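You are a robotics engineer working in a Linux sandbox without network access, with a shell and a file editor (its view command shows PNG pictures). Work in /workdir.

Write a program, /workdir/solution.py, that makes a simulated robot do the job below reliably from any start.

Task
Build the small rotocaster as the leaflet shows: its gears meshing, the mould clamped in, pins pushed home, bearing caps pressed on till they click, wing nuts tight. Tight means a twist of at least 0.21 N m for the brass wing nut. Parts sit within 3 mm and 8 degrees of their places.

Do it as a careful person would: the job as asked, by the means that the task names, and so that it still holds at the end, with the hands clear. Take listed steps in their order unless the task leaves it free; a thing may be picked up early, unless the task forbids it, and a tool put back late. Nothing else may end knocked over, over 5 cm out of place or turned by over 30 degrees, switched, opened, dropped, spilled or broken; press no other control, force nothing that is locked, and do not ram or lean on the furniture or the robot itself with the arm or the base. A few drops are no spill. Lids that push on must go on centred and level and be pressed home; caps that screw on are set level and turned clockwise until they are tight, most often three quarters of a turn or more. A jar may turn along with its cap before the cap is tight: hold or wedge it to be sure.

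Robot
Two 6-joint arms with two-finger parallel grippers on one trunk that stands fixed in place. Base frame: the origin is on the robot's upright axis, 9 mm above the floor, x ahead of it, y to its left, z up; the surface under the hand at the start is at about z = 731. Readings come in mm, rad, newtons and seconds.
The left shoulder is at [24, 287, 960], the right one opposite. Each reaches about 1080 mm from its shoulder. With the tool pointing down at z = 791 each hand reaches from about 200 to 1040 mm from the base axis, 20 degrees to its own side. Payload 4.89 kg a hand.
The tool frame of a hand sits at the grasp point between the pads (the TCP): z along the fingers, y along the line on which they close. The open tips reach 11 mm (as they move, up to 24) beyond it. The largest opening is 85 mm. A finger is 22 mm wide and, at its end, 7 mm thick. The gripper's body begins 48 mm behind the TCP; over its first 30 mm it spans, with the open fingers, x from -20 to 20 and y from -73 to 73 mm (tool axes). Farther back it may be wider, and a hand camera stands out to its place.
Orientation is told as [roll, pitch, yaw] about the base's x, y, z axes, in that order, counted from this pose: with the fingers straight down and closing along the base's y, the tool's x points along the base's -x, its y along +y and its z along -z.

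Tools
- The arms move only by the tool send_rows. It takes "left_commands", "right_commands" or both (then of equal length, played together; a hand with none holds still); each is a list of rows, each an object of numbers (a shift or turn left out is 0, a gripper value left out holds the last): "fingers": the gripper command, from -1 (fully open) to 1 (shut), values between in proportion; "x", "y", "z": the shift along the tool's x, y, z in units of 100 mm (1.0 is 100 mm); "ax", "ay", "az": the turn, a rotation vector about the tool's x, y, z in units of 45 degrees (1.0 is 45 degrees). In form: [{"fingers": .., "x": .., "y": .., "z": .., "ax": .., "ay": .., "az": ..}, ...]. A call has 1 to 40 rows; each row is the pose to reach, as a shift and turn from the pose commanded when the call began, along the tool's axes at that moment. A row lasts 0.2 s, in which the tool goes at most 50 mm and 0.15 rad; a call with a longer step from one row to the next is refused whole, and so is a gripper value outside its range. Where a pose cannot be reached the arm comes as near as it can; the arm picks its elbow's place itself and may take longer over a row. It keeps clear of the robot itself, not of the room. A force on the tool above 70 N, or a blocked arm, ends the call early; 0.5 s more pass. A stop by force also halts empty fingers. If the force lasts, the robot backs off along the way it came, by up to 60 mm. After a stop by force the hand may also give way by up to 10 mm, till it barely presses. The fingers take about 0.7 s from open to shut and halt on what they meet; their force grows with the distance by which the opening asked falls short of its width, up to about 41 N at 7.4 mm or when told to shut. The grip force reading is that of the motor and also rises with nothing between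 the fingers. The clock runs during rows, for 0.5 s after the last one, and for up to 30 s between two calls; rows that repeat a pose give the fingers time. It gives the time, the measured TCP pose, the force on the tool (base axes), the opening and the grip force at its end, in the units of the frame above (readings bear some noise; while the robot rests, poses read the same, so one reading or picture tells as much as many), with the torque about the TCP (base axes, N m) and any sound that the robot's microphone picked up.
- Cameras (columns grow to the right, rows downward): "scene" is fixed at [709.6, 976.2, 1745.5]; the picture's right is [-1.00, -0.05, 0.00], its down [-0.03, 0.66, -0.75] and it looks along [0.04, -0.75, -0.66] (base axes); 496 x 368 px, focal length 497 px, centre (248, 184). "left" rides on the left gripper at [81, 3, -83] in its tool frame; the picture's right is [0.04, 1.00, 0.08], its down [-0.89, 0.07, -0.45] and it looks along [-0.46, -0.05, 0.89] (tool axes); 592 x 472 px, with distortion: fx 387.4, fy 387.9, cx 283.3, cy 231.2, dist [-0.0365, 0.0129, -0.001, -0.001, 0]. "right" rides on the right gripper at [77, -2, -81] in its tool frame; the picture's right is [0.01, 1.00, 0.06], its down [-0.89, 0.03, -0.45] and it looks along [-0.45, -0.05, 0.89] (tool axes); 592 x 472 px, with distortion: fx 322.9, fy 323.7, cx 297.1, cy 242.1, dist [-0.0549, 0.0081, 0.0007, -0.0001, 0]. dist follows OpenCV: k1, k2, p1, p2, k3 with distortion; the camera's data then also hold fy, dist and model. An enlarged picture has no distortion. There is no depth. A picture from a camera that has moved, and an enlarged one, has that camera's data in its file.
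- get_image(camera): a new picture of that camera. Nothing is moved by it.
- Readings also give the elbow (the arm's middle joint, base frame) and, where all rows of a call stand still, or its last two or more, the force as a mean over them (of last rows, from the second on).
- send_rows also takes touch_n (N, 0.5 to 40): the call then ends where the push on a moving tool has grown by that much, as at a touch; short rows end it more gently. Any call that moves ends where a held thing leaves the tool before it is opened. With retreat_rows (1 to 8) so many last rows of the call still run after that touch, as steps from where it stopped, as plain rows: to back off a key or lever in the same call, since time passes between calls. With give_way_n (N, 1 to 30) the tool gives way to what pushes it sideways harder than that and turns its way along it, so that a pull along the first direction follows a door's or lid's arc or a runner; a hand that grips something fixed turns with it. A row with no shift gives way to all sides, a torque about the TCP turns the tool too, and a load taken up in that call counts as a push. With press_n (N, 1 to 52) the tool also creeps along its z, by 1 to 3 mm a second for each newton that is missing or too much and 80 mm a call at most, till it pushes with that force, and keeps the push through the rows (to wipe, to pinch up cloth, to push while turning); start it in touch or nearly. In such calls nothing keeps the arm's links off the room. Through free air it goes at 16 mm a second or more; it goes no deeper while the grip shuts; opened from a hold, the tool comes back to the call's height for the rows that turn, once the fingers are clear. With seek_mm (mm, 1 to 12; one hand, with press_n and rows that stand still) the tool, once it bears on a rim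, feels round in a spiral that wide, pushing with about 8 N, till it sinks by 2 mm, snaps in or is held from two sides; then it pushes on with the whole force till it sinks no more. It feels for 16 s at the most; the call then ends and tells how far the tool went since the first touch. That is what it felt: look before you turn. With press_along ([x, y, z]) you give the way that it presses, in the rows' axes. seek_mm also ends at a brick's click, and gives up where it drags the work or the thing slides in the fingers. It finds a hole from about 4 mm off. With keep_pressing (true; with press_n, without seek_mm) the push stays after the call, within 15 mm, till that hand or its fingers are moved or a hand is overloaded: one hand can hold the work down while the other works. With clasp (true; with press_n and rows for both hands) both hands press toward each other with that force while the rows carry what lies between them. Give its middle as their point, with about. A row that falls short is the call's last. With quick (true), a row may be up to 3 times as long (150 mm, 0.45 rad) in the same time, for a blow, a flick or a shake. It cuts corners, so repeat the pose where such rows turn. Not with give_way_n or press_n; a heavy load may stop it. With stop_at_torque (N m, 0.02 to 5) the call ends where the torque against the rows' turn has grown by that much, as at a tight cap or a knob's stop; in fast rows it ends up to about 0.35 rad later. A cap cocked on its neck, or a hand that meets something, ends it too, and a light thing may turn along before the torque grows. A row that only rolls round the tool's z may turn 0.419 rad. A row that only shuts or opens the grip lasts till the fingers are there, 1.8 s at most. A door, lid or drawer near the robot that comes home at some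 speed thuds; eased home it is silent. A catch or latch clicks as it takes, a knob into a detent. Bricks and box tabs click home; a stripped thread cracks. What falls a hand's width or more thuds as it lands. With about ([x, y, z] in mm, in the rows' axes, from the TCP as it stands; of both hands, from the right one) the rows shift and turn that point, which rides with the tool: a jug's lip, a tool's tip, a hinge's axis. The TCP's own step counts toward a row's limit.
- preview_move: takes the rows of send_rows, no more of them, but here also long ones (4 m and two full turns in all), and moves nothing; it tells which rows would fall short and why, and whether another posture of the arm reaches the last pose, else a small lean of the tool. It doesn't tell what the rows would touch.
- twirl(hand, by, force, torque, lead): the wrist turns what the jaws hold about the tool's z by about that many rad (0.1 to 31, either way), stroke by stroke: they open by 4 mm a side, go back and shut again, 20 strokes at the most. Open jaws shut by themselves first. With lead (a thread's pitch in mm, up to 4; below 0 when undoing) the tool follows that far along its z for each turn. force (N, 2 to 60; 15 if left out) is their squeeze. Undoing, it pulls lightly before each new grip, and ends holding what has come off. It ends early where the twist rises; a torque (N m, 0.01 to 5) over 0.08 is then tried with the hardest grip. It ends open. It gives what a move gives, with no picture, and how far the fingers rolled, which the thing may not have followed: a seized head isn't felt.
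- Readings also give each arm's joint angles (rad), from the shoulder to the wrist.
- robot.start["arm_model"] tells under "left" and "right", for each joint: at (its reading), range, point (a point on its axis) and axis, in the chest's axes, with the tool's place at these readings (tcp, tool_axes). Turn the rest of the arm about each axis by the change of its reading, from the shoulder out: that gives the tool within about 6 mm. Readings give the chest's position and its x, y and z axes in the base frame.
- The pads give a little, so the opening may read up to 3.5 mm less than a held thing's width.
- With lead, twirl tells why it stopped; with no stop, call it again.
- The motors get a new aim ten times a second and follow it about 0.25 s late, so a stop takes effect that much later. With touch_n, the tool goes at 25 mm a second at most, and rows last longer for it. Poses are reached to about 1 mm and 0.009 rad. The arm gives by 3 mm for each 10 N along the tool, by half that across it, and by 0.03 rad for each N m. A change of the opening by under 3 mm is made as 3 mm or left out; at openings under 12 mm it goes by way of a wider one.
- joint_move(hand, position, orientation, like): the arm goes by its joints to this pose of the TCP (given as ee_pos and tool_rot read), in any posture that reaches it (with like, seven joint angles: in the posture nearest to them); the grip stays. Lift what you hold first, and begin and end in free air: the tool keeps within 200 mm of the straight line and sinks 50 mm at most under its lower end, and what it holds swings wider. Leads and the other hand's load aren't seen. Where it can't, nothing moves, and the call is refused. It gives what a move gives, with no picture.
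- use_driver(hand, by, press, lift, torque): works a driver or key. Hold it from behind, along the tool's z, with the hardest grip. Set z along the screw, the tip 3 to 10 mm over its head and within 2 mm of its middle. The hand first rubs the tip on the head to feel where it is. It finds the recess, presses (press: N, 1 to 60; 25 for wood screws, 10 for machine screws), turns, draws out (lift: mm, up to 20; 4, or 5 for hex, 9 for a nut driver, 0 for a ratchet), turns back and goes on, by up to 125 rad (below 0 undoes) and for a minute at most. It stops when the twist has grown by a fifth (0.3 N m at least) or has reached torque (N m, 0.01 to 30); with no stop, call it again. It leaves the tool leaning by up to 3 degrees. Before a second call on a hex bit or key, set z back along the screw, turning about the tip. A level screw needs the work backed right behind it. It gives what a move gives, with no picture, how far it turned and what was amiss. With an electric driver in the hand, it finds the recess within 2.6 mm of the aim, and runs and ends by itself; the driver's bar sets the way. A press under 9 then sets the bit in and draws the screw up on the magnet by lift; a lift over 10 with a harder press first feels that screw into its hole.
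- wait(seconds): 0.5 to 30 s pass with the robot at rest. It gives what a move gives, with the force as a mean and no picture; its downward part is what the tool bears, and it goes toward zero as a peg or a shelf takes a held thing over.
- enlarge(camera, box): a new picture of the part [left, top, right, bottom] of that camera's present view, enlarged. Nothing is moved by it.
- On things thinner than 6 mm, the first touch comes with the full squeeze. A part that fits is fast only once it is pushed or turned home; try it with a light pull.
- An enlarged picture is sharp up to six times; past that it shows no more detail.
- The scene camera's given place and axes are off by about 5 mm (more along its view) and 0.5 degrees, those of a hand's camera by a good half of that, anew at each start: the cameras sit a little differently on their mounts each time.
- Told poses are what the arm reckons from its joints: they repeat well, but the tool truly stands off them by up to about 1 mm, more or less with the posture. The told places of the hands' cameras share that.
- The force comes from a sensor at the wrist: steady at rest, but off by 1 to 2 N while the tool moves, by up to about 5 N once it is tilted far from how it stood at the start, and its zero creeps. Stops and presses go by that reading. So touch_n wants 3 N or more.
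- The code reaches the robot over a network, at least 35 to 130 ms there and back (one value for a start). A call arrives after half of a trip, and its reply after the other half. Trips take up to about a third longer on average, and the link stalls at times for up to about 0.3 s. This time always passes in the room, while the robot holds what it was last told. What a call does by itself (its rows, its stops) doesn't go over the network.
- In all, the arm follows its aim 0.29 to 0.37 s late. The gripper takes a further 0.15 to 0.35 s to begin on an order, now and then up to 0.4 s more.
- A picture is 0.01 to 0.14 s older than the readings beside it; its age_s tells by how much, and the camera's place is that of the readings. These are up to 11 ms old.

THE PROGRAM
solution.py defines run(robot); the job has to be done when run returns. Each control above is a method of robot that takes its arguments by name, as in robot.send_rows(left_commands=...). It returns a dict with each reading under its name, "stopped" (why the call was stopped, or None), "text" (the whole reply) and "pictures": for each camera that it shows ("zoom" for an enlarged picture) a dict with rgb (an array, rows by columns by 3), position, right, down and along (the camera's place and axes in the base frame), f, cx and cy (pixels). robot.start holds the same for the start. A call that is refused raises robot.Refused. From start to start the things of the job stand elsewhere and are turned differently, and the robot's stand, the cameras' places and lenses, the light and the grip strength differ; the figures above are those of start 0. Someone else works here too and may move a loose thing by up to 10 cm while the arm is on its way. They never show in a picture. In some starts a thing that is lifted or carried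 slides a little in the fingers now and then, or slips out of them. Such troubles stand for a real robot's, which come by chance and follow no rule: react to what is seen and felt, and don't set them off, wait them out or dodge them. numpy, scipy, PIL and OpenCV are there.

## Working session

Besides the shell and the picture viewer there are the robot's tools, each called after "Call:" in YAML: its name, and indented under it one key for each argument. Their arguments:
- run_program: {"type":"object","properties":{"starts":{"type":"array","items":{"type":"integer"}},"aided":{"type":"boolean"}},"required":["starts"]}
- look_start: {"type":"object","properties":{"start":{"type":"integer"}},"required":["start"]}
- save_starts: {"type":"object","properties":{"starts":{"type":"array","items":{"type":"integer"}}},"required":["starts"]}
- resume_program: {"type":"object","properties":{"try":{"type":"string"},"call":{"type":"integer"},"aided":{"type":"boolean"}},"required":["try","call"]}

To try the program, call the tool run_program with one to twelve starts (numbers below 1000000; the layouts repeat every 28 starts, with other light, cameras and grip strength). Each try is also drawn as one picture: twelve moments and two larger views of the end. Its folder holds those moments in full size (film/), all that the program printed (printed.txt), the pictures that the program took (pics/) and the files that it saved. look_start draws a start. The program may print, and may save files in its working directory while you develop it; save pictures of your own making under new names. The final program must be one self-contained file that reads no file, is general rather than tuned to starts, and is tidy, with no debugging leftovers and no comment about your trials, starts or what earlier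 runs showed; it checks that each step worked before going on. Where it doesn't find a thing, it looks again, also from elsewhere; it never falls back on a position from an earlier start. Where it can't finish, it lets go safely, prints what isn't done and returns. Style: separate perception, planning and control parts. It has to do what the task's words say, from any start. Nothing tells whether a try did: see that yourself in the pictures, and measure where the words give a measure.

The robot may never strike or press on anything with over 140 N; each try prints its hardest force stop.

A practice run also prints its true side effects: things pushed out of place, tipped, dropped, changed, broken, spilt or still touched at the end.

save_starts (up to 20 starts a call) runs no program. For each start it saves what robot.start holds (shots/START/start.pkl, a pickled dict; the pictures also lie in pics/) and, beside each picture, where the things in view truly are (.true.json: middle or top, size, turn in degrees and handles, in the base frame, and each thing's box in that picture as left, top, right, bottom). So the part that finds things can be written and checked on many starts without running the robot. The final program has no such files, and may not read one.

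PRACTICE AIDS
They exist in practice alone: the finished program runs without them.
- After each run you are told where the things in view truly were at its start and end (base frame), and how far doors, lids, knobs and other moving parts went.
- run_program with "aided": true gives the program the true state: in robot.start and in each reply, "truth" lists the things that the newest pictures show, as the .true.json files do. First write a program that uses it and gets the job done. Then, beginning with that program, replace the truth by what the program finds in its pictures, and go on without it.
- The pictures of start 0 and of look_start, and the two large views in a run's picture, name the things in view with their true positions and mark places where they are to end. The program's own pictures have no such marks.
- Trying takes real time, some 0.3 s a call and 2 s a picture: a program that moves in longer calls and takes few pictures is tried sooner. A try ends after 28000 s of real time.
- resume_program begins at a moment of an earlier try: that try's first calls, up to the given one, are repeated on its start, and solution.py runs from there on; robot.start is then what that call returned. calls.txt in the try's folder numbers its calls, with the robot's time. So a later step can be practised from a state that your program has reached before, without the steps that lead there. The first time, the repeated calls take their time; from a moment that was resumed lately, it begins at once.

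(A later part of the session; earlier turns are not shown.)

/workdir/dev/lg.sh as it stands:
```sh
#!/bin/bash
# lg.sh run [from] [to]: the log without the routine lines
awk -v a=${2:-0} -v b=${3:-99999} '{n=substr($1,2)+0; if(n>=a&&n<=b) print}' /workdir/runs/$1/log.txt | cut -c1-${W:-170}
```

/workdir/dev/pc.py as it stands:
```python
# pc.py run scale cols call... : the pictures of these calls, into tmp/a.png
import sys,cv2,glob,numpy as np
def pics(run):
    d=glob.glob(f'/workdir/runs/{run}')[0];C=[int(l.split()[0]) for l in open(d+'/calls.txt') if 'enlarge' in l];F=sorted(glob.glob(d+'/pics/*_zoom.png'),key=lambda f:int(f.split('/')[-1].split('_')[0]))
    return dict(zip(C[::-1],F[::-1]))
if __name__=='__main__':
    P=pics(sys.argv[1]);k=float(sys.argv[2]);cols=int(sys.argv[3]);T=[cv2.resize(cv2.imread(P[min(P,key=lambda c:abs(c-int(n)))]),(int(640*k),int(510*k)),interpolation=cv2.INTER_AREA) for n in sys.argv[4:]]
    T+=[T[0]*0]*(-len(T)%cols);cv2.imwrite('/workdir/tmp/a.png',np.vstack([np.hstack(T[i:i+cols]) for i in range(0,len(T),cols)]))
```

Call:
run_program:
  starts: [72,75,78,79,81,83,87,98]

```text
start 72: the program ran to its end; ended at 608 s after 337 calls; force stops 0; side effects: none; picture: runs/026_start72/film.png
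truly, at the start (base frame, mm): caster base middle [960.0, -136.0, 773.0], turned 94.0 degrees; caster upright middle [816.0, -429.0, 806.0], turned 166.0 degrees; locking pin middle [695.0, -18.0, 756.0], turned -98.0 degrees; loading rest middle [955.0, -433.0, 798.0], turned 20.0 degrees; caster upright middle [785.0, -179.0, 806.0], turned 3.0 degrees; locking pin middle [655.0, -11.0, 756.0], turned -95.0 degrees; loading rest middle [888.0, -391.0, 798.0], turned -15.0 degrees; outer frame middle [857.0, 207.0, 763.0], turned -11.0 degrees; inner frame middle [723.0, -371.0, 781.0], turned -2.0 degrees; trial mould middle [907.0, -587.0, 769.0], turned 96.0 degrees; clamp bar middle [713.0, -179.0, 753.0], turned 28.0 degrees; caster crank middle [804.0, 360.0, 758.0], turned 68.0 degrees; long bearing cap middle [771.0, 11.0, 755.0], turned 94.0 degrees; long bearing cap middle [747.0, -84.0, 755.0], turned -135.0 degrees; short bearing cap middle [641.0, -114.0, 755.0], turned 104.0 degrees; short bearing cap middle [661.0, -191.0, 755.0], turned -82.0 degrees
truly, at the end (base frame, mm): caster base middle [788.0, -100.0, 773.0], turned 89.0 degrees; caster upright middle [786.0, -234.0, 825.0], turned -91.0 degrees; locking pin middle [789.0, 48.0, 784.0], turned 172.0 degrees; loading rest middle [789.0, -53.0, 807.0], turned 89.0 degrees; caster upright middle [790.0, 35.0, 825.0], turned 89.0 degrees; locking pin middle [785.0, -248.0, 784.0], turned 6.0 degrees; loading rest middle [886.0, -387.0, 756.0], turned 166.0 degrees; outer frame middle [860.0, 225.0, 763.0], turned 150.0 degrees; inner frame middle [717.0, -371.0, 781.0], turned -6.0 degrees; trial mould middle [907.0, -587.0, 769.0], turned 96.0 degrees; clamp bar middle [685.0, 125.0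, 753.0], turned 60.0 degrees; caster crank middle [804.0, 360.0, 758.0], turned 68.0 degrees; long bearing cap middle [660.0, 275.0, 755.0], turned 180.0 degrees; long bearing cap middle [735.0, -500.0, 755.0], turned 120.0 degrees; short bearing cap middle [641.0, -114.0, 755.0], turned 104.0 degrees; short bearing cap middle [661.0, -191.0, 755.0], turned -82.0 degrees
Stopped: there is no way to get the rest to its seat.
Not done: fit the rest, fit the outer frame, fit the long cap, fit the long cap, fit the inner frame, fit the short cap, fit the short cap, fit the mould, fit the clamp bar, fit the wing nut, fit the wing nut, tighten a wing nut, tighten a wing nut, fit the crank, check the machine.
calls 337 t 608 real 716 setbacks 12

start 75: the program ran to its end; ended at 1010 s after 596 calls; force stops 0; side effects: none; picture: runs/026_start75/film.png
truly, at the start (base frame, mm): caster base middle [925.0, 161.0, 775.0], turned -87.0 degrees; caster upright middle [986.0, -106.0, 811.0], turned 158.0 degrees; locking pin middle [747.0, 265.0, 757.0], turned 19.0 degrees; loading rest middle [810.0, -167.0, 802.0], turned 1.0 degrees; caster upright middle [833.0, -302.0, 811.0], turned -29.0 degrees; locking pin middle [738.0, 706.0, 757.0], turned 156.0 degrees; loading rest middle [979.0, -230.0, 802.0], turned -23.0 degrees; outer frame middle [833.0, 453.0, 765.0], turned 3.0 degrees; inner frame middle [679.0, -118.0, 783.0], turned -2.0 degrees; trial mould middle [1092.0, -189.0, 771.0], turned 63.0 degrees; clamp bar middle [715.0, 90.0, 754.0], turned 64.0 degrees; caster crank middle [989.0, 594.0, 759.0], turned 16.0 degrees; long bearing cap middle [673.0, 316.0, 756.0], turned -175.0 degrees; long bearing cap middle [669.0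, 171.0, 756.0], turned 16.0 degrees; short bearing cap middle [645.0, 401.0, 756.0], turned -78.0 degrees; short bearing cap middle [757.0, 202.0, 756.0], turned 94.0 degrees
truly, at the end (base frame, mm): caster base middle [729.0, -75.0, 775.0], turned -94.0 degrees; caster upright middle [719.0, -220.0, 831.0], turned -94.0 degrees; locking pin middle [718.0, -234.0, 787.0], turned -11.0 degrees; loading rest middle [733.0, -25.0, 811.0], turned -94.0 degrees; caster upright middle [740.0, 70.0, 831.0], turned 86.0 degrees; locking pin middle [741.0, 85.0, 787.0], turned -11.0 degrees; loading rest middle [725.0, -125.0, 811.0], turned -94.0 degrees; outer frame middle [719.0, -65.0, 882.0], turned 86.0 degrees; inner frame middle [717.0, -75.0, 901.0], turned 85.0 degrees; trial mould middle [1092.0, -189.0, 771.0], turned 63.0 degrees; clamp bar middle [1035.0, 424.0, 754.0], turned -30.0 degrees; caster crank middle [835.0, 600.0, 759.0], turned -90.0 degrees; long bearing cap middle [740.0, 70.0, 892.0], turned 86.0 degrees; long bearing cap middle [719.0, -220.0, 892.0], turned 85.0 degrees; short bearing cap middle [802.0, -81.0, 898.0], turned -94.0 degrees; short bearing cap middle [658.0, -70.0, 898.0], turned 85.0 degrees
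Stopped: there is no way to get the mould to its seat.
Not done: fit the mould, fit the clamp bar, fit the wing nut, fit the wing nut, tighten a wing nut, tighten a wing nut, fit the crank, check the machine.
calls 596 t 1010 real 1143 setbacks 12

start 78: the program ran to its end; ended at 2207 s after 1364 calls; force stops 0; side effects: none; picture: runs/026_start78/film.png
truly, at the start (base frame, mm): caster base middle [836.0, -17.0, 763.0], turned -96.0 degrees; caster upright middle [713.0, -250.0, 797.0], turned 147.0 degrees; locking pin middle [618.0, 80.0, 747.0], turned -78.0 degrees; loading rest middle [826.0, -435.0, 789.0], turned 12.0 degrees; caster upright middle [984.0, -480.0, 797.0], turned -70.0 degrees; locking pin middle [989.0, -130.0, 747.0], turned -79.0 degrees; loading rest middle [966.0, -314.0, 789.0], turned 25.0 degrees; outer frame middle [762.0, 257.0, 754.0], turned 10.0 degrees; inner frame middle [703.0, -411.0, 772.0], turned -5.0 degrees; trial mould middle [778.0, -567.0, 760.0], turned -123.0 degrees; clamp bar middle [635.0, -205.0, 744.0], turned 16.0 degrees; caster crank middle [921.0, 419.0, 748.0], turned 46.0 degrees; long bearing cap middle [739.0, 532.0, 746.0], turned 80.0 degrees; long bearing cap middle [687.0, -119.0, 746.0], turned -95.0 degrees; short bearing cap middle [672.0, -40.0, 746.0], turned -112.0 degrees; short bearing cap middle [620.0, -53.0, 746.0], turned 66.0 degrees
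truly, at the end (base frame, mm): caster base middle [785.0, -50.0, 763.0], turned -101.0 degrees; caster upright middle [810.0, 84.0, 816.0], turned -101.0 degrees; locking pin middle [758.0, -197.0, 775.0], turned 179.0 degrees; loading rest middle [794.0, -4.0, 798.0], turned 79.0 degrees; caster upright middle [761.0, -183.0, 816.0], turned -101.0 degrees; locking pin middle [812.0, 98.0, 775.0], turned 178.0 degrees; loading rest middle [776.0, -96.0, 798.0], turned 79.0 degrees; outer frame middle [776.0, -39.0, 865.0], turned 79.0 degrees; inner frame middle [774.0, -49.0, 882.0], turned 79.0 degrees; trial mould middle [786.0, -48.0, 876.0], turned 80.0 degrees; clamp bar middle [786.0, -52.0, 903.0], turned -101.0 degrees; caster crank middle [845.0, 115.0, 857.0], turned 169.0 degrees; long bearing cap middle [810.0, 84.0, 873.0], turned -100.0 degrees; long bearing cap middle [761.0, -183.0, 873.0], turned -101.0 degrees; short bearing cap middle [852.0, -63.0, 879.0], turned -101.0 degrees; short bearing cap middle [719.0, -38.0, 879.0], turned 80.0 degrees
The rotocaster is built.
calls 1364 t 2208 real 2759 setbacks 4

start 79: the program ran to its end; ended at 1848 s after 1085 calls; force stops 0; side effects: none; picture: runs/026_start79/film.png
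truly, at the start (base frame, mm): caster base middle [925.0, 243.0, 767.0], turned -95.0 degrees; caster upright middle [1048.0, -20.0, 802.0], turned -46.0 degrees; locking pin middle [649.0, 256.0, 749.0], turned 108.0 degrees; loading rest middle [854.0, -149.0, 794.0], turned 9.0 degrees; caster upright middle [840.0, -285.0, 802.0], turned 123.0 degrees; locking pin middle [754.0, 414.0, 749.0], turned -134.0 degrees; loading rest middle [927.0, -128.0, 794.0], turned 13.0 degrees; outer frame middle [837.0, 561.0, 757.0], turned -1.0 degrees; inner frame middle [715.0, -18.0, 775.0], turned -6.0 degrees; trial mould middle [754.0, -150.0, 763.0], turned 30.0 degrees; clamp bar middle [696.0, 114.0, 746.0], turned 115.0 degrees; caster crank middle [973.0, 749.0, 751.0], turned -12.0 degrees; long bearing cap middle [754.0, 266.0, 748.0], turned 6.0 degrees; long bearing cap middle [632.0, 411.0, 748.0], turned -164.0 degrees; short bearing cap middle [677.0, 390.0, 748.0], turned 76.0 degrees; short bearing cap middle [724.0, 773.0, 748.0], turned 43.0 degrees
truly, at the end (base frame, mm): caster base middle [754.0, 152.0, 767.0], turned -89.0 degrees; caster upright middle [758.0, 7.0, 822.0], turned -88.0 degrees; locking pin middle [758.0, -7.0, 779.0], turned -5.0 degrees; loading rest middle [755.0, 102.0, 803.0], turned -89.0 degrees; caster upright middle [750.0, 297.0, 822.0], turned 92.0 degrees; locking pin middle [749.0, 312.0, 779.0], turned -6.0 degrees; loading rest middle [753.0, 202.0, 803.0], turned 91.0 degrees; outer frame middle [741.0, 161.0, 874.0], turned 92.0 degrees; inner frame middle [741.0, 151.0, 893.0], turned 92.0 degrees; trial mould middle [753.0, 155.0, 886.0], turned 92.0 degrees; clamp bar middle [753.0, 151.0, 915.0],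 turned 92.0 degrees; caster crank middle [778.0, 337.0, 866.0], turned -178.0 degrees; long bearing cap middle [758.0, 7.0, 884.0], turned -88.0 degrees; long bearing cap middle [750.0, 297.0, 884.0], turned 92.0 degrees; short bearing cap middle [825.0, 154.0, 889.0], turned 92.0 degrees; short bearing cap middle [681.0, 149.0, 889.0], turned 91.0 degrees
The rotocaster is built.
calls 1085 t 1848 real 2244 setbacks 1

start 81: the program ran to its end; ended at 1815 s after 1052 calls; force stops 0; side effects: none; picture: runs/026_start81/film.png
truly, at the start (base frame, mm): caster base middle [850.0, -196.0, 757.0], turned -114.0 degrees; caster upright middle [674.0, -367.0, 790.0], turned -4.0 degrees; locking pin middle [577.0, -253.0, 740.0], turned -133.0 degrees; loading rest middle [728.0, -514.0, 782.0], turned -15.0 degrees; caster upright middle [864.0, -454.0, 790.0], turned 24.0 degrees; locking pin middle [607.0, -143.0, 740.0], turned -84.0 degrees; loading rest middle [926.0, -545.0, 782.0], turned 11.0 degrees; outer frame middle [834.0, 94.0, 747.0], turned -10.0 degrees; inner frame middle [616.0, -519.0, 765.0], turned 3.0 degrees; trial mould middle [622.0, -762.0, 753.0], turned -13.0 degrees; clamp bar middle [636.0, -296.0, 737.0], turned 6.0 degrees; caster crank middle [946.0, 194.0, 742.0], turned 57.0 degrees; long bearing cap middle [790.0, 243.0, 739.0], turned 27.0 degrees; long bearing cap middle [656.0, -46.0, 739.0], turned 150.0 degrees; short bearing cap middle [703.0, 243.0, 739.0], turned -100.0 degrees; short bearing cap middle [700.0, -115.0, 739.0], turned -179.0 degrees
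truly, at the end (base frame, mm): caster base middle [798.0, -204.0, 757.0], turned -81.0 degrees; caster upright middle [778.0, -69.0, 809.0], turned 99.0 degrees; locking pin middle [776.0, -55.0, 768.0], turned -179.0 degrees; loading rest middle [792.0, -157.0, 791.0], turned 99.0 degrees; caster upright middle [819.0, -338.0, 809.0], turned -81.0 degrees; locking pin middle [821.0, -352.0, 768.0], turned -179.0 degrees; loading rest middle [805.0, -250.0, 791.0], turned 99.0 degrees; outer frame middle [786.0, -196.0, 858.0], turned 99.0 degrees; inner frame middle [786.0, -204.0, 875.0], turned 99.0 degrees; trial mould middle [798.0, -200.0, 869.0], turned 98.0 degrees; clamp bar middle [799.0, -204.0, 896.0], turned 98.0 degrees; caster crank middle [800.0, -28.0, 850.0], turned -171.0 degrees; long bearing cap middle [819.0, -338.0, 867.0], turned -82.0 degrees; long bearing cap middle [778.0, -69.0, 867.0], turned -82.0 degrees; short bearing cap middle [732.0, -213.0, 872.0], turned -81.0 degrees; short bearing cap middle [865.0, -193.0, 872.0], turned 99.0 degrees
The rotocaster is built.
calls 1052 t 1815 real 2267 setbacks 1

start 83: the program ran to its end; ended at 1688 s after 962 calls; force stops 0; side effects: none; picture: runs/026_start83/film.png
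truly, at the start (base frame, mm): caster base middle [873.0, 93.0, 759.0], turned -80.0 degrees; caster upright middle [987.0, -146.0, 794.0], turned 70.0 degrees; locking pin middle [632.0, 325.0, 741.0], turned 159.0 degrees; loading rest middle [815.0, -284.0, 786.0], turned 6.0 degrees; caster upright middle [1045.0, -229.0, 794.0], turned -31.0 degrees; locking pin middle [675.0, 137.0, 741.0], turned -85.0 degrees; loading rest middle [895.0, -298.0, 786.0], turned -8.0 degrees; outer frame middle [844.0, 390.0, 749.0], turned 12.0 degrees; inner frame middle [696.0, -202.0, 767.0], turned 16.0 degrees; trial mould middle [729.0, -386.0, 755.0], turned 62.0 degrees; clamp bar middle [642.0, -16.0, 738.0], turned -151.0 degrees; caster crank middle [816.0, 541.0, 743.0], turned 35.0 degrees; long bearing cap middle [895.0, -176.0, 740.0], turned 91.0 degrees; long bearing cap middle [721.0, 235.0, 740.0], turned 3.0 degrees; short bearing cap middle [622.0, 236.0, 740.0], turned -82.0 degrees; short bearing cap middle [751.0, -91.0, 740.0], turned -72.0 degrees
truly, at the end (base frame, mm): caster base middle [768.0, 103.0, 759.0], turned -78.0 degrees; caster upright middle [739.0, 243.0, 814.0], turned 101.0 degrees; locking pin middle [799.0, -52.0, 771.0], turned -162.0 degrees; loading rest middle [777.0, 54.0, 794.0], turned 102.0 degrees; caster upright middle [796.0, -37.0, 814.0], turned -79.0 degrees; locking pin middle [736.0, 257.0, 771.0], turned 4.0 degrees; loading rest middle [758.0, 152.0, 794.0], turned -78.0 degrees; outer frame middle [754.0, 110.0, 865.0], turned 101.0 degrees; inner frame middle [756.0, 100.0, 883.0], turned 101.0 degrees; trial mould middle [768.0, 106.0, 877.0], turned 101.0 degrees; clamp bar middle [769.0, 102.0,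 905.0], turned -79.0 degrees; caster crank middle [760.0, 287.0, 857.0], turned -169.0 degrees; long bearing cap middle [796.0, -37.0, 874.0], turned 101.0 degrees; long bearing cap middle [739.0, 243.0, 874.0], turned -78.0 degrees; short bearing cap middle [837.0, 116.0, 880.0], turned -78.0 degrees; short bearing cap middle [698.0, 88.0, 880.0], turned -78.0 degrees
The rotocaster is built.
calls 962 t 1688 real 2013 setbacks 1

start 87: the program ran to its end; ended at 1991 s after 1165 calls; force stops 0; side effects: none; picture: runs/026_start87/film.png
truly, at the start (base frame, mm): caster base middle [893.0, -45.0, 775.0], turned -97.0 degrees; caster upright middle [843.0, -525.0, 810.0], turned -171.0 degrees; locking pin middle [673.0, 85.0, 758.0], turned -105.0 degrees; loading rest middle [893.0, -437.0, 802.0], turned 0.0 degrees; caster upright middle [1062.0, -408.0, 810.0], turned 126.0 degrees; locking pin middle [683.0, 2.0, 758.0], turned -104.0 degrees; loading rest middle [945.0, -319.0, 802.0], turned -3.0 degrees; outer frame middle [871.0, 263.0, 766.0], turned -5.0 degrees; inner frame middle [782.0, -334.0, 784.0], turned -11.0 degrees; trial mould middle [735.0, -480.0, 772.0], turned -179.0 degrees; clamp bar middle [691.0, -168.0, 755.0], turned -1.0 degrees; caster crank middle [935.0, 398.0, 760.0], turned 66.0 degrees; long bearing cap middle [739.0, -15.0, 757.0], turned 88.0 degrees; long bearing cap middle [723.0, -72.0, 757.0], turned -70.0 degrees; short bearing cap middle [951.0, 487.0, 757.0], turned -138.0 degrees; short bearing cap middle [758.0, 58.0, 757.0], turned -150.0 degrees
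truly, at the end (base frame, mm): caster base middle [763.0, -100.0, 775.0], turned -92.0 degrees; caster upright middle [768.0, 39.0, 829.0], turned 88.0 degrees; locking pin middle [758.0, -254.0, 787.0], turned -9.0 degrees; loading rest middle [765.0, -52.0, 810.0], turned 88.0 degrees; caster upright middle [758.0, -239.0, 829.0], turned 88.0 degrees; locking pin middle [768.0, 54.0, 787.0], turned -174.0 degrees; loading rest middle [761.0, -148.0, 810.0], turned 88.0 degrees; outer frame middle [753.0, -90.0, 879.0], turned 88.0 degrees; inner frame middle [750.0, -100.0, 897.0], turned 88.0 degrees; trial mould middle [762.0, -96.0, 891.0], turned 88.0 degrees; clamp bar middle [762.0, -100.0, 918.0], turned 87.0 degrees; caster crank middle [799.0, 76.0, 871.0], turned 178.0 degrees; long bearing cap middle [768.0, 39.0, 888.0], turned 88.0 degrees; long bearing cap middle [758.0, -239.0, 888.0], turned -93.0 degrees; short bearing cap middle [833.0, -103.0, 894.0], turned -92.0 degrees; short bearing cap middle [694.0, -98.0, 894.0], turned -92.0 degrees
The rotocaster is built.
calls 1165 t 1991 real 2382 setbacks 2

start 98: the program ran to its end; ended at 1813 s after 988 calls; force stops 0; side effects: none; picture: runs/026_start98/film.png
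truly, at the start (base frame, mm): caster base middle [890.0, -37.0, 765.0], turned -73.0 degrees; caster upright middle [729.0, -116.0, 803.0], turned -136.0 degrees; locking pin middle [709.0, 33.0, 746.0], turned -106.0 degrees; loading rest middle [901.0, -437.0, 794.0], turned -4.0 degrees; caster upright middle [922.0, -261.0, 803.0], turned -92.0 degrees; locking pin middle [648.0, 87.0, 746.0], turned -103.0 degrees; loading rest middle [987.0, -392.0, 794.0], turned -5.0 degrees; outer frame middle [762.0, 253.0, 755.0], turned -166.0 degrees; inner frame middle [762.0, -372.0, 774.0], turned -82.0 degrees; trial mould middle [829.0, -573.0, 761.0], turned -179.0 degrees; clamp bar middle [650.0, -170.0, 743.0], turned 24.0 degrees; caster crank middle [791.0, 405.0, 749.0], turned 43.0 degrees; long bearing cap middle [659.0, -38.0, 745.0], turned -164.0 degrees; long bearing cap middle [742.0, -45.0, 745.0], turned 102.0 degrees; short bearing cap middle [843.0, 484.0, 745.0], turned 3.0 degrees; short bearing cap middle [762.0, -262.0, 745.0], turned 5.0 degrees
truly, at the end (base frame, mm): caster base middle [775.0, -49.0, 765.0], turned -105.0 degrees; caster upright middle [734.0, -195.0, 824.0], turned -106.0 degrees; locking pin middle [730.0, -210.0, 778.0], turned 173.0 degrees; loading rest middle [789.0, 2.0, 803.0], turned 74.0 degrees; caster upright middle [815.0, 97.0, 824.0], turned -106.0 degrees; locking pin middle [820.0, 112.0, 778.0], turned -25.0 degrees; loading rest middle [760.0, -99.0, 803.0], turned -106.0 degrees; outer frame middle [766.0, -35.0, 878.0], turned 74.0 degrees; inner frame middle [761.0, -44.0, 897.0], turned 74.0 degrees; trial mould middle [775.0, -44.0, 890.0], turned 74.0 degrees; clamp bar middle [773.0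, -48.0, 921.0], turned 73.0 degrees; caster crank middle [857.0, 129.0, 869.0], turned 164.0 degrees; long bearing cap middle [815.0, 97.0, 888.0], turned -106.0 degrees; long bearing cap middle [734.0, -195.0, 888.0], turned 75.0 degrees; short bearing cap middle [702.0, -28.0, 894.0], turned -106.0 degrees; short bearing cap middle [847.0, -68.0, 894.0], turned 74.0 degrees
The rotocaster is built.
calls 988 t 1813 real 1992 setbacks 3
```

```bash
cd /workdir && sed -n '4,6p;40,42p' tmp/mem.txt; for s in 72 75 78 79 81 83 87 98; do echo == $s; grep -E "SETBACK|gone|eased|dropped" runs/026_start$s/log.txt | cut -c1-130 | uniq -f1; done; W=150 dev/lg.sh 026_start72 255 318 | grep -v -E "review|machine"; grep -E "site|grip" runs/026_start75/log.txt | cut -c1-70 | head -20
```

```text
21:38:09
Mem:            3984        2267        1268          13         696        1717
8
22:02:09
Mem:            3984        2108        1657          13         478        1876
8
== 72
[119] SETBACK the outer frame isn't where it was
[148] gone upright 0.06 0.56
[155] gone rest 0.09 1.58
[197] gone mould 0.09 0.52
[315] SETBACK there is no way to get the rest to its seat
== 75
[136] SETBACK the base has shifted
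[574] SETBACK there is no way to get the mould to its seat
== 78
[338] SETBACK the rest isn't home
[342] SETBACK the rest has shifted
[417] SETBACK the rest isn't home
[863] SETBACK the wing nut isn't home
[1328] eased [ 0.24  1.26 -0.  ] [-0.06  0.16  0.3 ] [-0.03  1.99  0.01]
[1348] eased [ 0.2   1.04 -0.  ] [-0.1   0.24  0.2 ] [-0.38  2.46 -0.04]
== 79
[414] SETBACK the long cap has slipped out of the fingers
[414] dropped long cap [998.81 476.79 284.25]
[1070] eased [-0.04  1.56  0.  ] [-0.04  0.46 -0.2 ] [-0.5   0.1  -0.46]
== 81
[211] SETBACK the pin wasn't seen in its seat
== 83
[606] SETBACK the wing nut isn't home
[947] eased [-0.34  1.65  0.  ] [ 0.56 -0.15 -0.2 ] [-0.19 -2.21  0.88]
== 87
[84] SETBACK the fingers didn't close properly on the pin
[172] SETBACK the base has shifted
[1149] eased [0.04 1.23 0.  ] [ 0.04 -0.37 -0.4 ] [-0.16 -0.77  0.25]
== 98
[97] SETBACK the fingers didn't close properly on the long cap
[287] SETBACK the pin isn't home
[261] measure! 78 p85 b90 u61
[261] seated pin [ 1.05  0.5  -1.62] [-14.97   1.87   2.09]
[261] == built 3 t 498 real 610
[265] confirm pin 0.78
[268] grip pin right 0.05 1.48 1.17 10.0
[269] drawn [-0.47 -0.03  0.59] False
[273] measure 74 p79 b87 u72
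[273] line up [ -1.14 -17.4   -1.31] [-0.98  0.15 -0.82]
[276] measure 83 p85 b88 u88
[276] line up [-0.11  0.07 -0.03] [-0.37  0.29 -0.1 ]
[279] in [0.22 0.87 0.46]
[283] pushed [ 1.5 12.3 -1.3] False
[290] measure 82 p77 b87 u79
[290] seated pin [ 0.68 -0.52 -0.85] [14.68  3.25 -2.39]
[290] == built 4 t 554 real 660
[294] confirm rest 0.92
[297] grip rest right 0.05 0.83 0.0 9.89
[298] drawn [-0.08 -0.01  2.38] False
[302] measure 91 r96 b95 u93 p82
[302] line up [ 1.55  0.84 14.82] [-0.44 -0.27 -0.23]
[307] measure 94 r93 b95 u95 p83
[307] line up [-0.05  0.32 -0.08] [ 0.01  0.14 -0.25]
[308] in [ 0.5   0.14 -0.04]
[313] measure 92 r95 b93 u86 p87
[313] seated rest [ 0.33  0.16 -0.09] [ 0.27  0.15 -0.17]
[313] == built 5 t 590 real 691
[315] SETBACK there is no way to get the rest to its seat
[315] == built 5 t 590 real 693
[317] SETBACK there is no way to get the rest to its seat
[317] == built 5 t 590 real 695
[33] site [740. 175.] 90.0 3.21 5006.42
[33] site [740. 100.] 85.0 1.86 5003.71
[33] site [800. 125.] 100.0 4.14 5008.28
[33] site [740. -50.] 75.0 1.5 5003.0
[33] site [720. -75.] 85.0 0.16 5000.33
[33] site [780. -50.] 70.0 3.21 5006.41
[33] site [720.  50.] 85.0 1.21 5002.41
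[33] site [ 740. -175.] 85.0 1.33 5002.66
[33] site [740. -25.] 85.0 1.64 5003.27
[33] site [ 740. -150.] 95.0 0.9 5001.81
[33] site [740.  50.] 95.0 1.74 5003.48
[33] site [800. 125.] 70.0 5.14 5010.29
[33] site [ 720. -125.] 85.0 0.56 5001.13
[40] grip inner frame right -0.01 1.67 1.5 0.26
[54] grip rest right -0.12 0.1 0.0 0.26
[68] grip clamp bar left -0.02 4.96 2.25 30.0
[82] grip pin left -0.12 1.06 0.83 0.26
[96] grip long cap left -0.15 0.85 0.83 0.26
[110] grip short cap left -0.14 0.9 0.83 0.26
[124] grip wing nut right -0.21 1.55 1.5 0.26
```

```bash
cd /workdir && W=150 dev/lg.sh 026_start72 33 215 | grep -v -E "review|machine|==|drawn|confirm"; ls runs/026_start72/film | head -30; grep -E "review rest" runs/026_start72/log.txt | head -12
```

```text
[33] site [ 780. -100.] 90.0 1.7 17.96
[33] site [ 760. -100.] 100.0 1.33 22.54
[33] site [760. -50.] 90.0 1.55 32.97
[40] grip upright right -0.02 0.5 0.0 20.0
[54] grip clamp bar left -0.11 1.64 1.5 10.0
[68] grip pin left 0.05 0.92 0.83 0.26
[82] grip long cap left -0.02 0.9 0.83 0.26
[96] grip long cap right -0.02 1.21 1.17 0.26
[111] grip base right -0.19 0.51 0.01 20.0
[119] SETBACK the outer frame isn't where it was
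[128] spot outer frame 0.75 1.82 [911.56 140.34 762.94]
[134] stray outer frame 0.79 1.78 [911.32 140.45  16.43] [-0.  0.  1.] True
[139] grip outer frame left 0.01 1.01 0.5 9.98
[148] gone upright 0.06 0.56
[155] gone rest 0.09 1.58
[155] spot upright 0.86 2.2 [ 781.94 -431.22  776.15]
[161] stray upright 0.87 2.1 [ 781.68 -431.16   28.92] [-0.93 -0.01  0.37] True
[167] spot rest 0.95 1.15 [ 885.35 -386.12  755.35]
[173] stray rest 0.94 1.19 [ 885.62 -386.04    8.54] [1. 0. 0.] True
[178] grip upright right -0.02 0.57 0.0 20.0
[183] measure 93 u89 b92
[183] line up [ 0.94  1.6  16.41] [ 0.07  0.52 -0.76]
[189] measure 92 u89 b91
[189] line up [ 0.01 -0.08 -0.04] [-0.05 -0.27  0.27]
[190] in [-0.06 -0.24  0.04]
[195] measure 92 u81 b92
[195] seated upright [0.02 0.22 0.3 ] [ 0.17  0.02 -0.05]
[197] gone mould 0.09 0.52
[204] spot mould 0.65 1.61 [ 906.92 -586.05  767.6 ]
[210] stray mould 0.8 1.3 [ 907.04 -585.95   20.69] [ 0.    0.02 -1.  ] True
[215] grip upright right -0.02 1.56 0.0 38.39
00_0s.png
01_34s.png
02_83s.png
03_105s.png
04_131s.png
05_175s.png
06_208s.png
07_270s.png
08_341s.png
09_426s.png
10_500s.png
11_608s.png
[35] review rest 0.7 0.51 3.75
[49] review rest 0.9 0.51 0.54
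[63] review rest 0.9 0.51 0.59
[77] review rest 0.9 0.51 0.55
[91] review rest 0.9 0.51 0.56
[155] review rest 0.35 1.64 3.59
[155] review rest 0.09 1.58 2.21
[167] review rest 0.34 1.7 4.28
[204] review rest 0.93 1.32 7.41
[204] review rest 0.91 1.11 0.74
[231] review rest 0.95 0.56 0.92
```

```bash
cd /workdir && cat src/30_body.py
```

```text
# ======================================================================================================================
# The robot's body
# ======================================================================================================================

HANDS = {"left": 1, "right": -1}
WIDEST = 85.2
UPPER_ARM, FOREARM, WRIST_OFFSET, WRIST_LINK, HAND_LENGTH = 425, 392, 134, 100, 242
ROLL_LIMIT = 2.97


def tip_reach(width):
    """How far the finger tips reach beyond the TCP at an opening."""
    return np.sqrt(57.5 ** 2 - (width / 2 - 5.6) ** 2) - 33.5


def finger_link(side, start, end, breadth, thickness):
    start, end = (np.array([0, side * y, z]) for y, z in (start, end))
    along = unit(end - start)
    return Solid((start + end) / 2, np.c_[X, cross(along, X), along],
                 np.array([breadth, thickness, norm(end - start) + thickness / 2]) / 2, "black")


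@lru_cache(maxsize=None)
def gripper_boxes(width):
    """The gripper at a whole-numbered opening, in the tool's frame."""
    tip, pad = tip_reach(width), width / 2
    knuckle = (57.6 + 0.072 * width, -61 - 0.3 * width)
    return Boxes.of(both_sides(lambda s: [
        box(22, (s * pad, s * (pad + 7.5)), (tip - 37.5, tip)),
        box(15, (s * (pad + 7), s * (pad + 14)), (tip - 42, tip - 5.5)),
        box(27, (s * (pad + 2), s * (pad + 33)), (tip - 57, tip - 41)),
        finger_link(s, (13.2, -77), (pad + 7.6, tip - 44), 39, 12),
        finger_link(s, (pad + 26.5, tip - 50), knuckle, 27, 12),
        finger_link(s, (30, -84), knuckle, 27, 14)]) + [
        box(40, 48, (-62, -48)), box((-34, 34), 84, (-100, -60)), box(76, 76, (-150, -100)),
        box((-58, -30), 38, (-121, -81)), box((68, 106), 38, (-116, -74)), box((30, 90), 24, (-135, -95))])


def tool_down(position, roll=0.0, pitch=0.0, yaw=0.0):
    """The tool's pose for angles as the robot tells them."""
    return pose(position, turn(yaw * Z) @ turn(pitch * Y) @ turn(roll * X) @ np.diag([-1.0, 1, -1]))


class ArmModel:
    """The kinematics of one arm, with its elbow up. Its methods but links take one pose or an array of them."""

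    def __init__(self, hand, start):
        self.side = HANDS[hand]
        self.root = np.add(start["chest position"], start["arm_model"][hand]["point"][0])

    def _wrist(self, position, pointing):
        """The wrist, the arm's heading, its sideways direction and the fifth axis, shortened near the singularity."""
        wrist = position - HAND_LENGTH * pointing - self.root
        swing = np.arcsin(WRIST_OFFSET / np.maximum(norm(wrist[..., :2]), WRIST_OFFSET))
        angle = (np.arctan2(wrist[..., 1], wrist[..., 0]) + self.side * swing)[..., None]
        ahead, aside = np.cos(angle) * X + np.sin(angle) * Y, np.cos(angle) * Y - np.sin(angle) * X
        return wrist, ahead, aside, cross(pointing, aside)

    def tool(self, position, pointing, roll):
        """The tool's pose that points a given way with a given roll of the last joint."""
        back = -unit(self._wrist(position, pointing)[3])
        return pose(position, np.stack([back, cross(pointing, back), pointing], 1) @ turn(roll * Z))

    def roll(self, tool):
        fifth = self._wrist(tool[..., :3, 3], tool[..., :3, 2])[3]
        return np.arctan2(dot(tool[..., :3, 1], fifth), -dot(tool[..., :3, 0], fifth))

    def slack(self, tool):
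        """How much farther the arm could stretch; below zero where it can't take the pose."""
        pointing = tool[..., :3, 2]
        wrist, ahead, _, fifth = self._wrist(tool[..., :3, 3], pointing)
        bend = wrist - WRIST_LINK * unit(fifth)
        span = np.hypot(dot(bend, ahead), bend[..., 2])
        sound = ((norm(fifth) > 0.45) & (dot(unit(fifth), Z) > -0.8) & (pointing[..., 2] < 0.02) & (span > 260)
                 & (dot(bend, ahead) > 130) & (np.abs(self.roll(tool)) < ROLL_LIMIT))
        return np.where(sound, UPPER_ARM + FOREARM - 6 - span, -np.inf)

    def links(self, tool):
        pointing = tool[:3, 2]
        wrist, ahead, aside, fifth = self._wrist(tool[:3, 3], pointing)
        inward = -self.side * aside
        bend = wrist - WRIST_LINK * unit(fifth) - WRIST_OFFSET * inward
        rise = np.arctan2(bend[2], bend @ ahead) + np.arccos(
            min(1, (UPPER_ARM ** 2 + bend @ bend - FOREARM ** 2) / (2 * UPPER_ARM * norm(bend))))
        elbow = UPPER_ARM * (np.cos(rise) * ahead + np.sin(rise) * Z)
        ends = self.root + np.array([
            (138 * inward, elbow + 138 * inward), (elbow + 160 * inward, elbow), (elbow, bend),
            (bend - 20 * inward, bend + WRIST_OFFSET * inward), (wrist - 125 * unit(fifth), wrist),
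            (wrist - 25 * pointing, wrist + 80 * pointing)])
        return Boxes.capsules(ends[:, 0], ends[:, 1], (62, 62, 48, 44, 44, 44))
```

```bash
cd /workdir/dev && python3 - <<'E'
import cv2,numpy as np
I=[cv2.imread(f'../runs/026_start72/film/{n}.png') for n in ('04_131s','05_175s','06_208s','07_270s')];print(I[0].shape)
cv2.imwrite('../tmp/b.png',np.vstack([np.hstack(I[:2]),np.hstack(I[2:])]))
E
sed -n '96,150p' ../runs/026_start72/calls.txt | grep enlarge | awk '{printf "%s:%s ",$1,$2}'; python3 pc.py 026_start72 0.5 4 91 103 105 108 115 117 136 148
```

```text
(400, 640, 3)
103:182.3 104:182.4 105:182.5 108:190.9 115:208.0 116:208.1 117:208.2 119:212.8 120:212.9 121:213.0 124:219.7 126:223.5 128:227.1 130:241.6 132:245.4 134:250.7 136:256.2 146:277.2 147:277.4 148:277.5 
```

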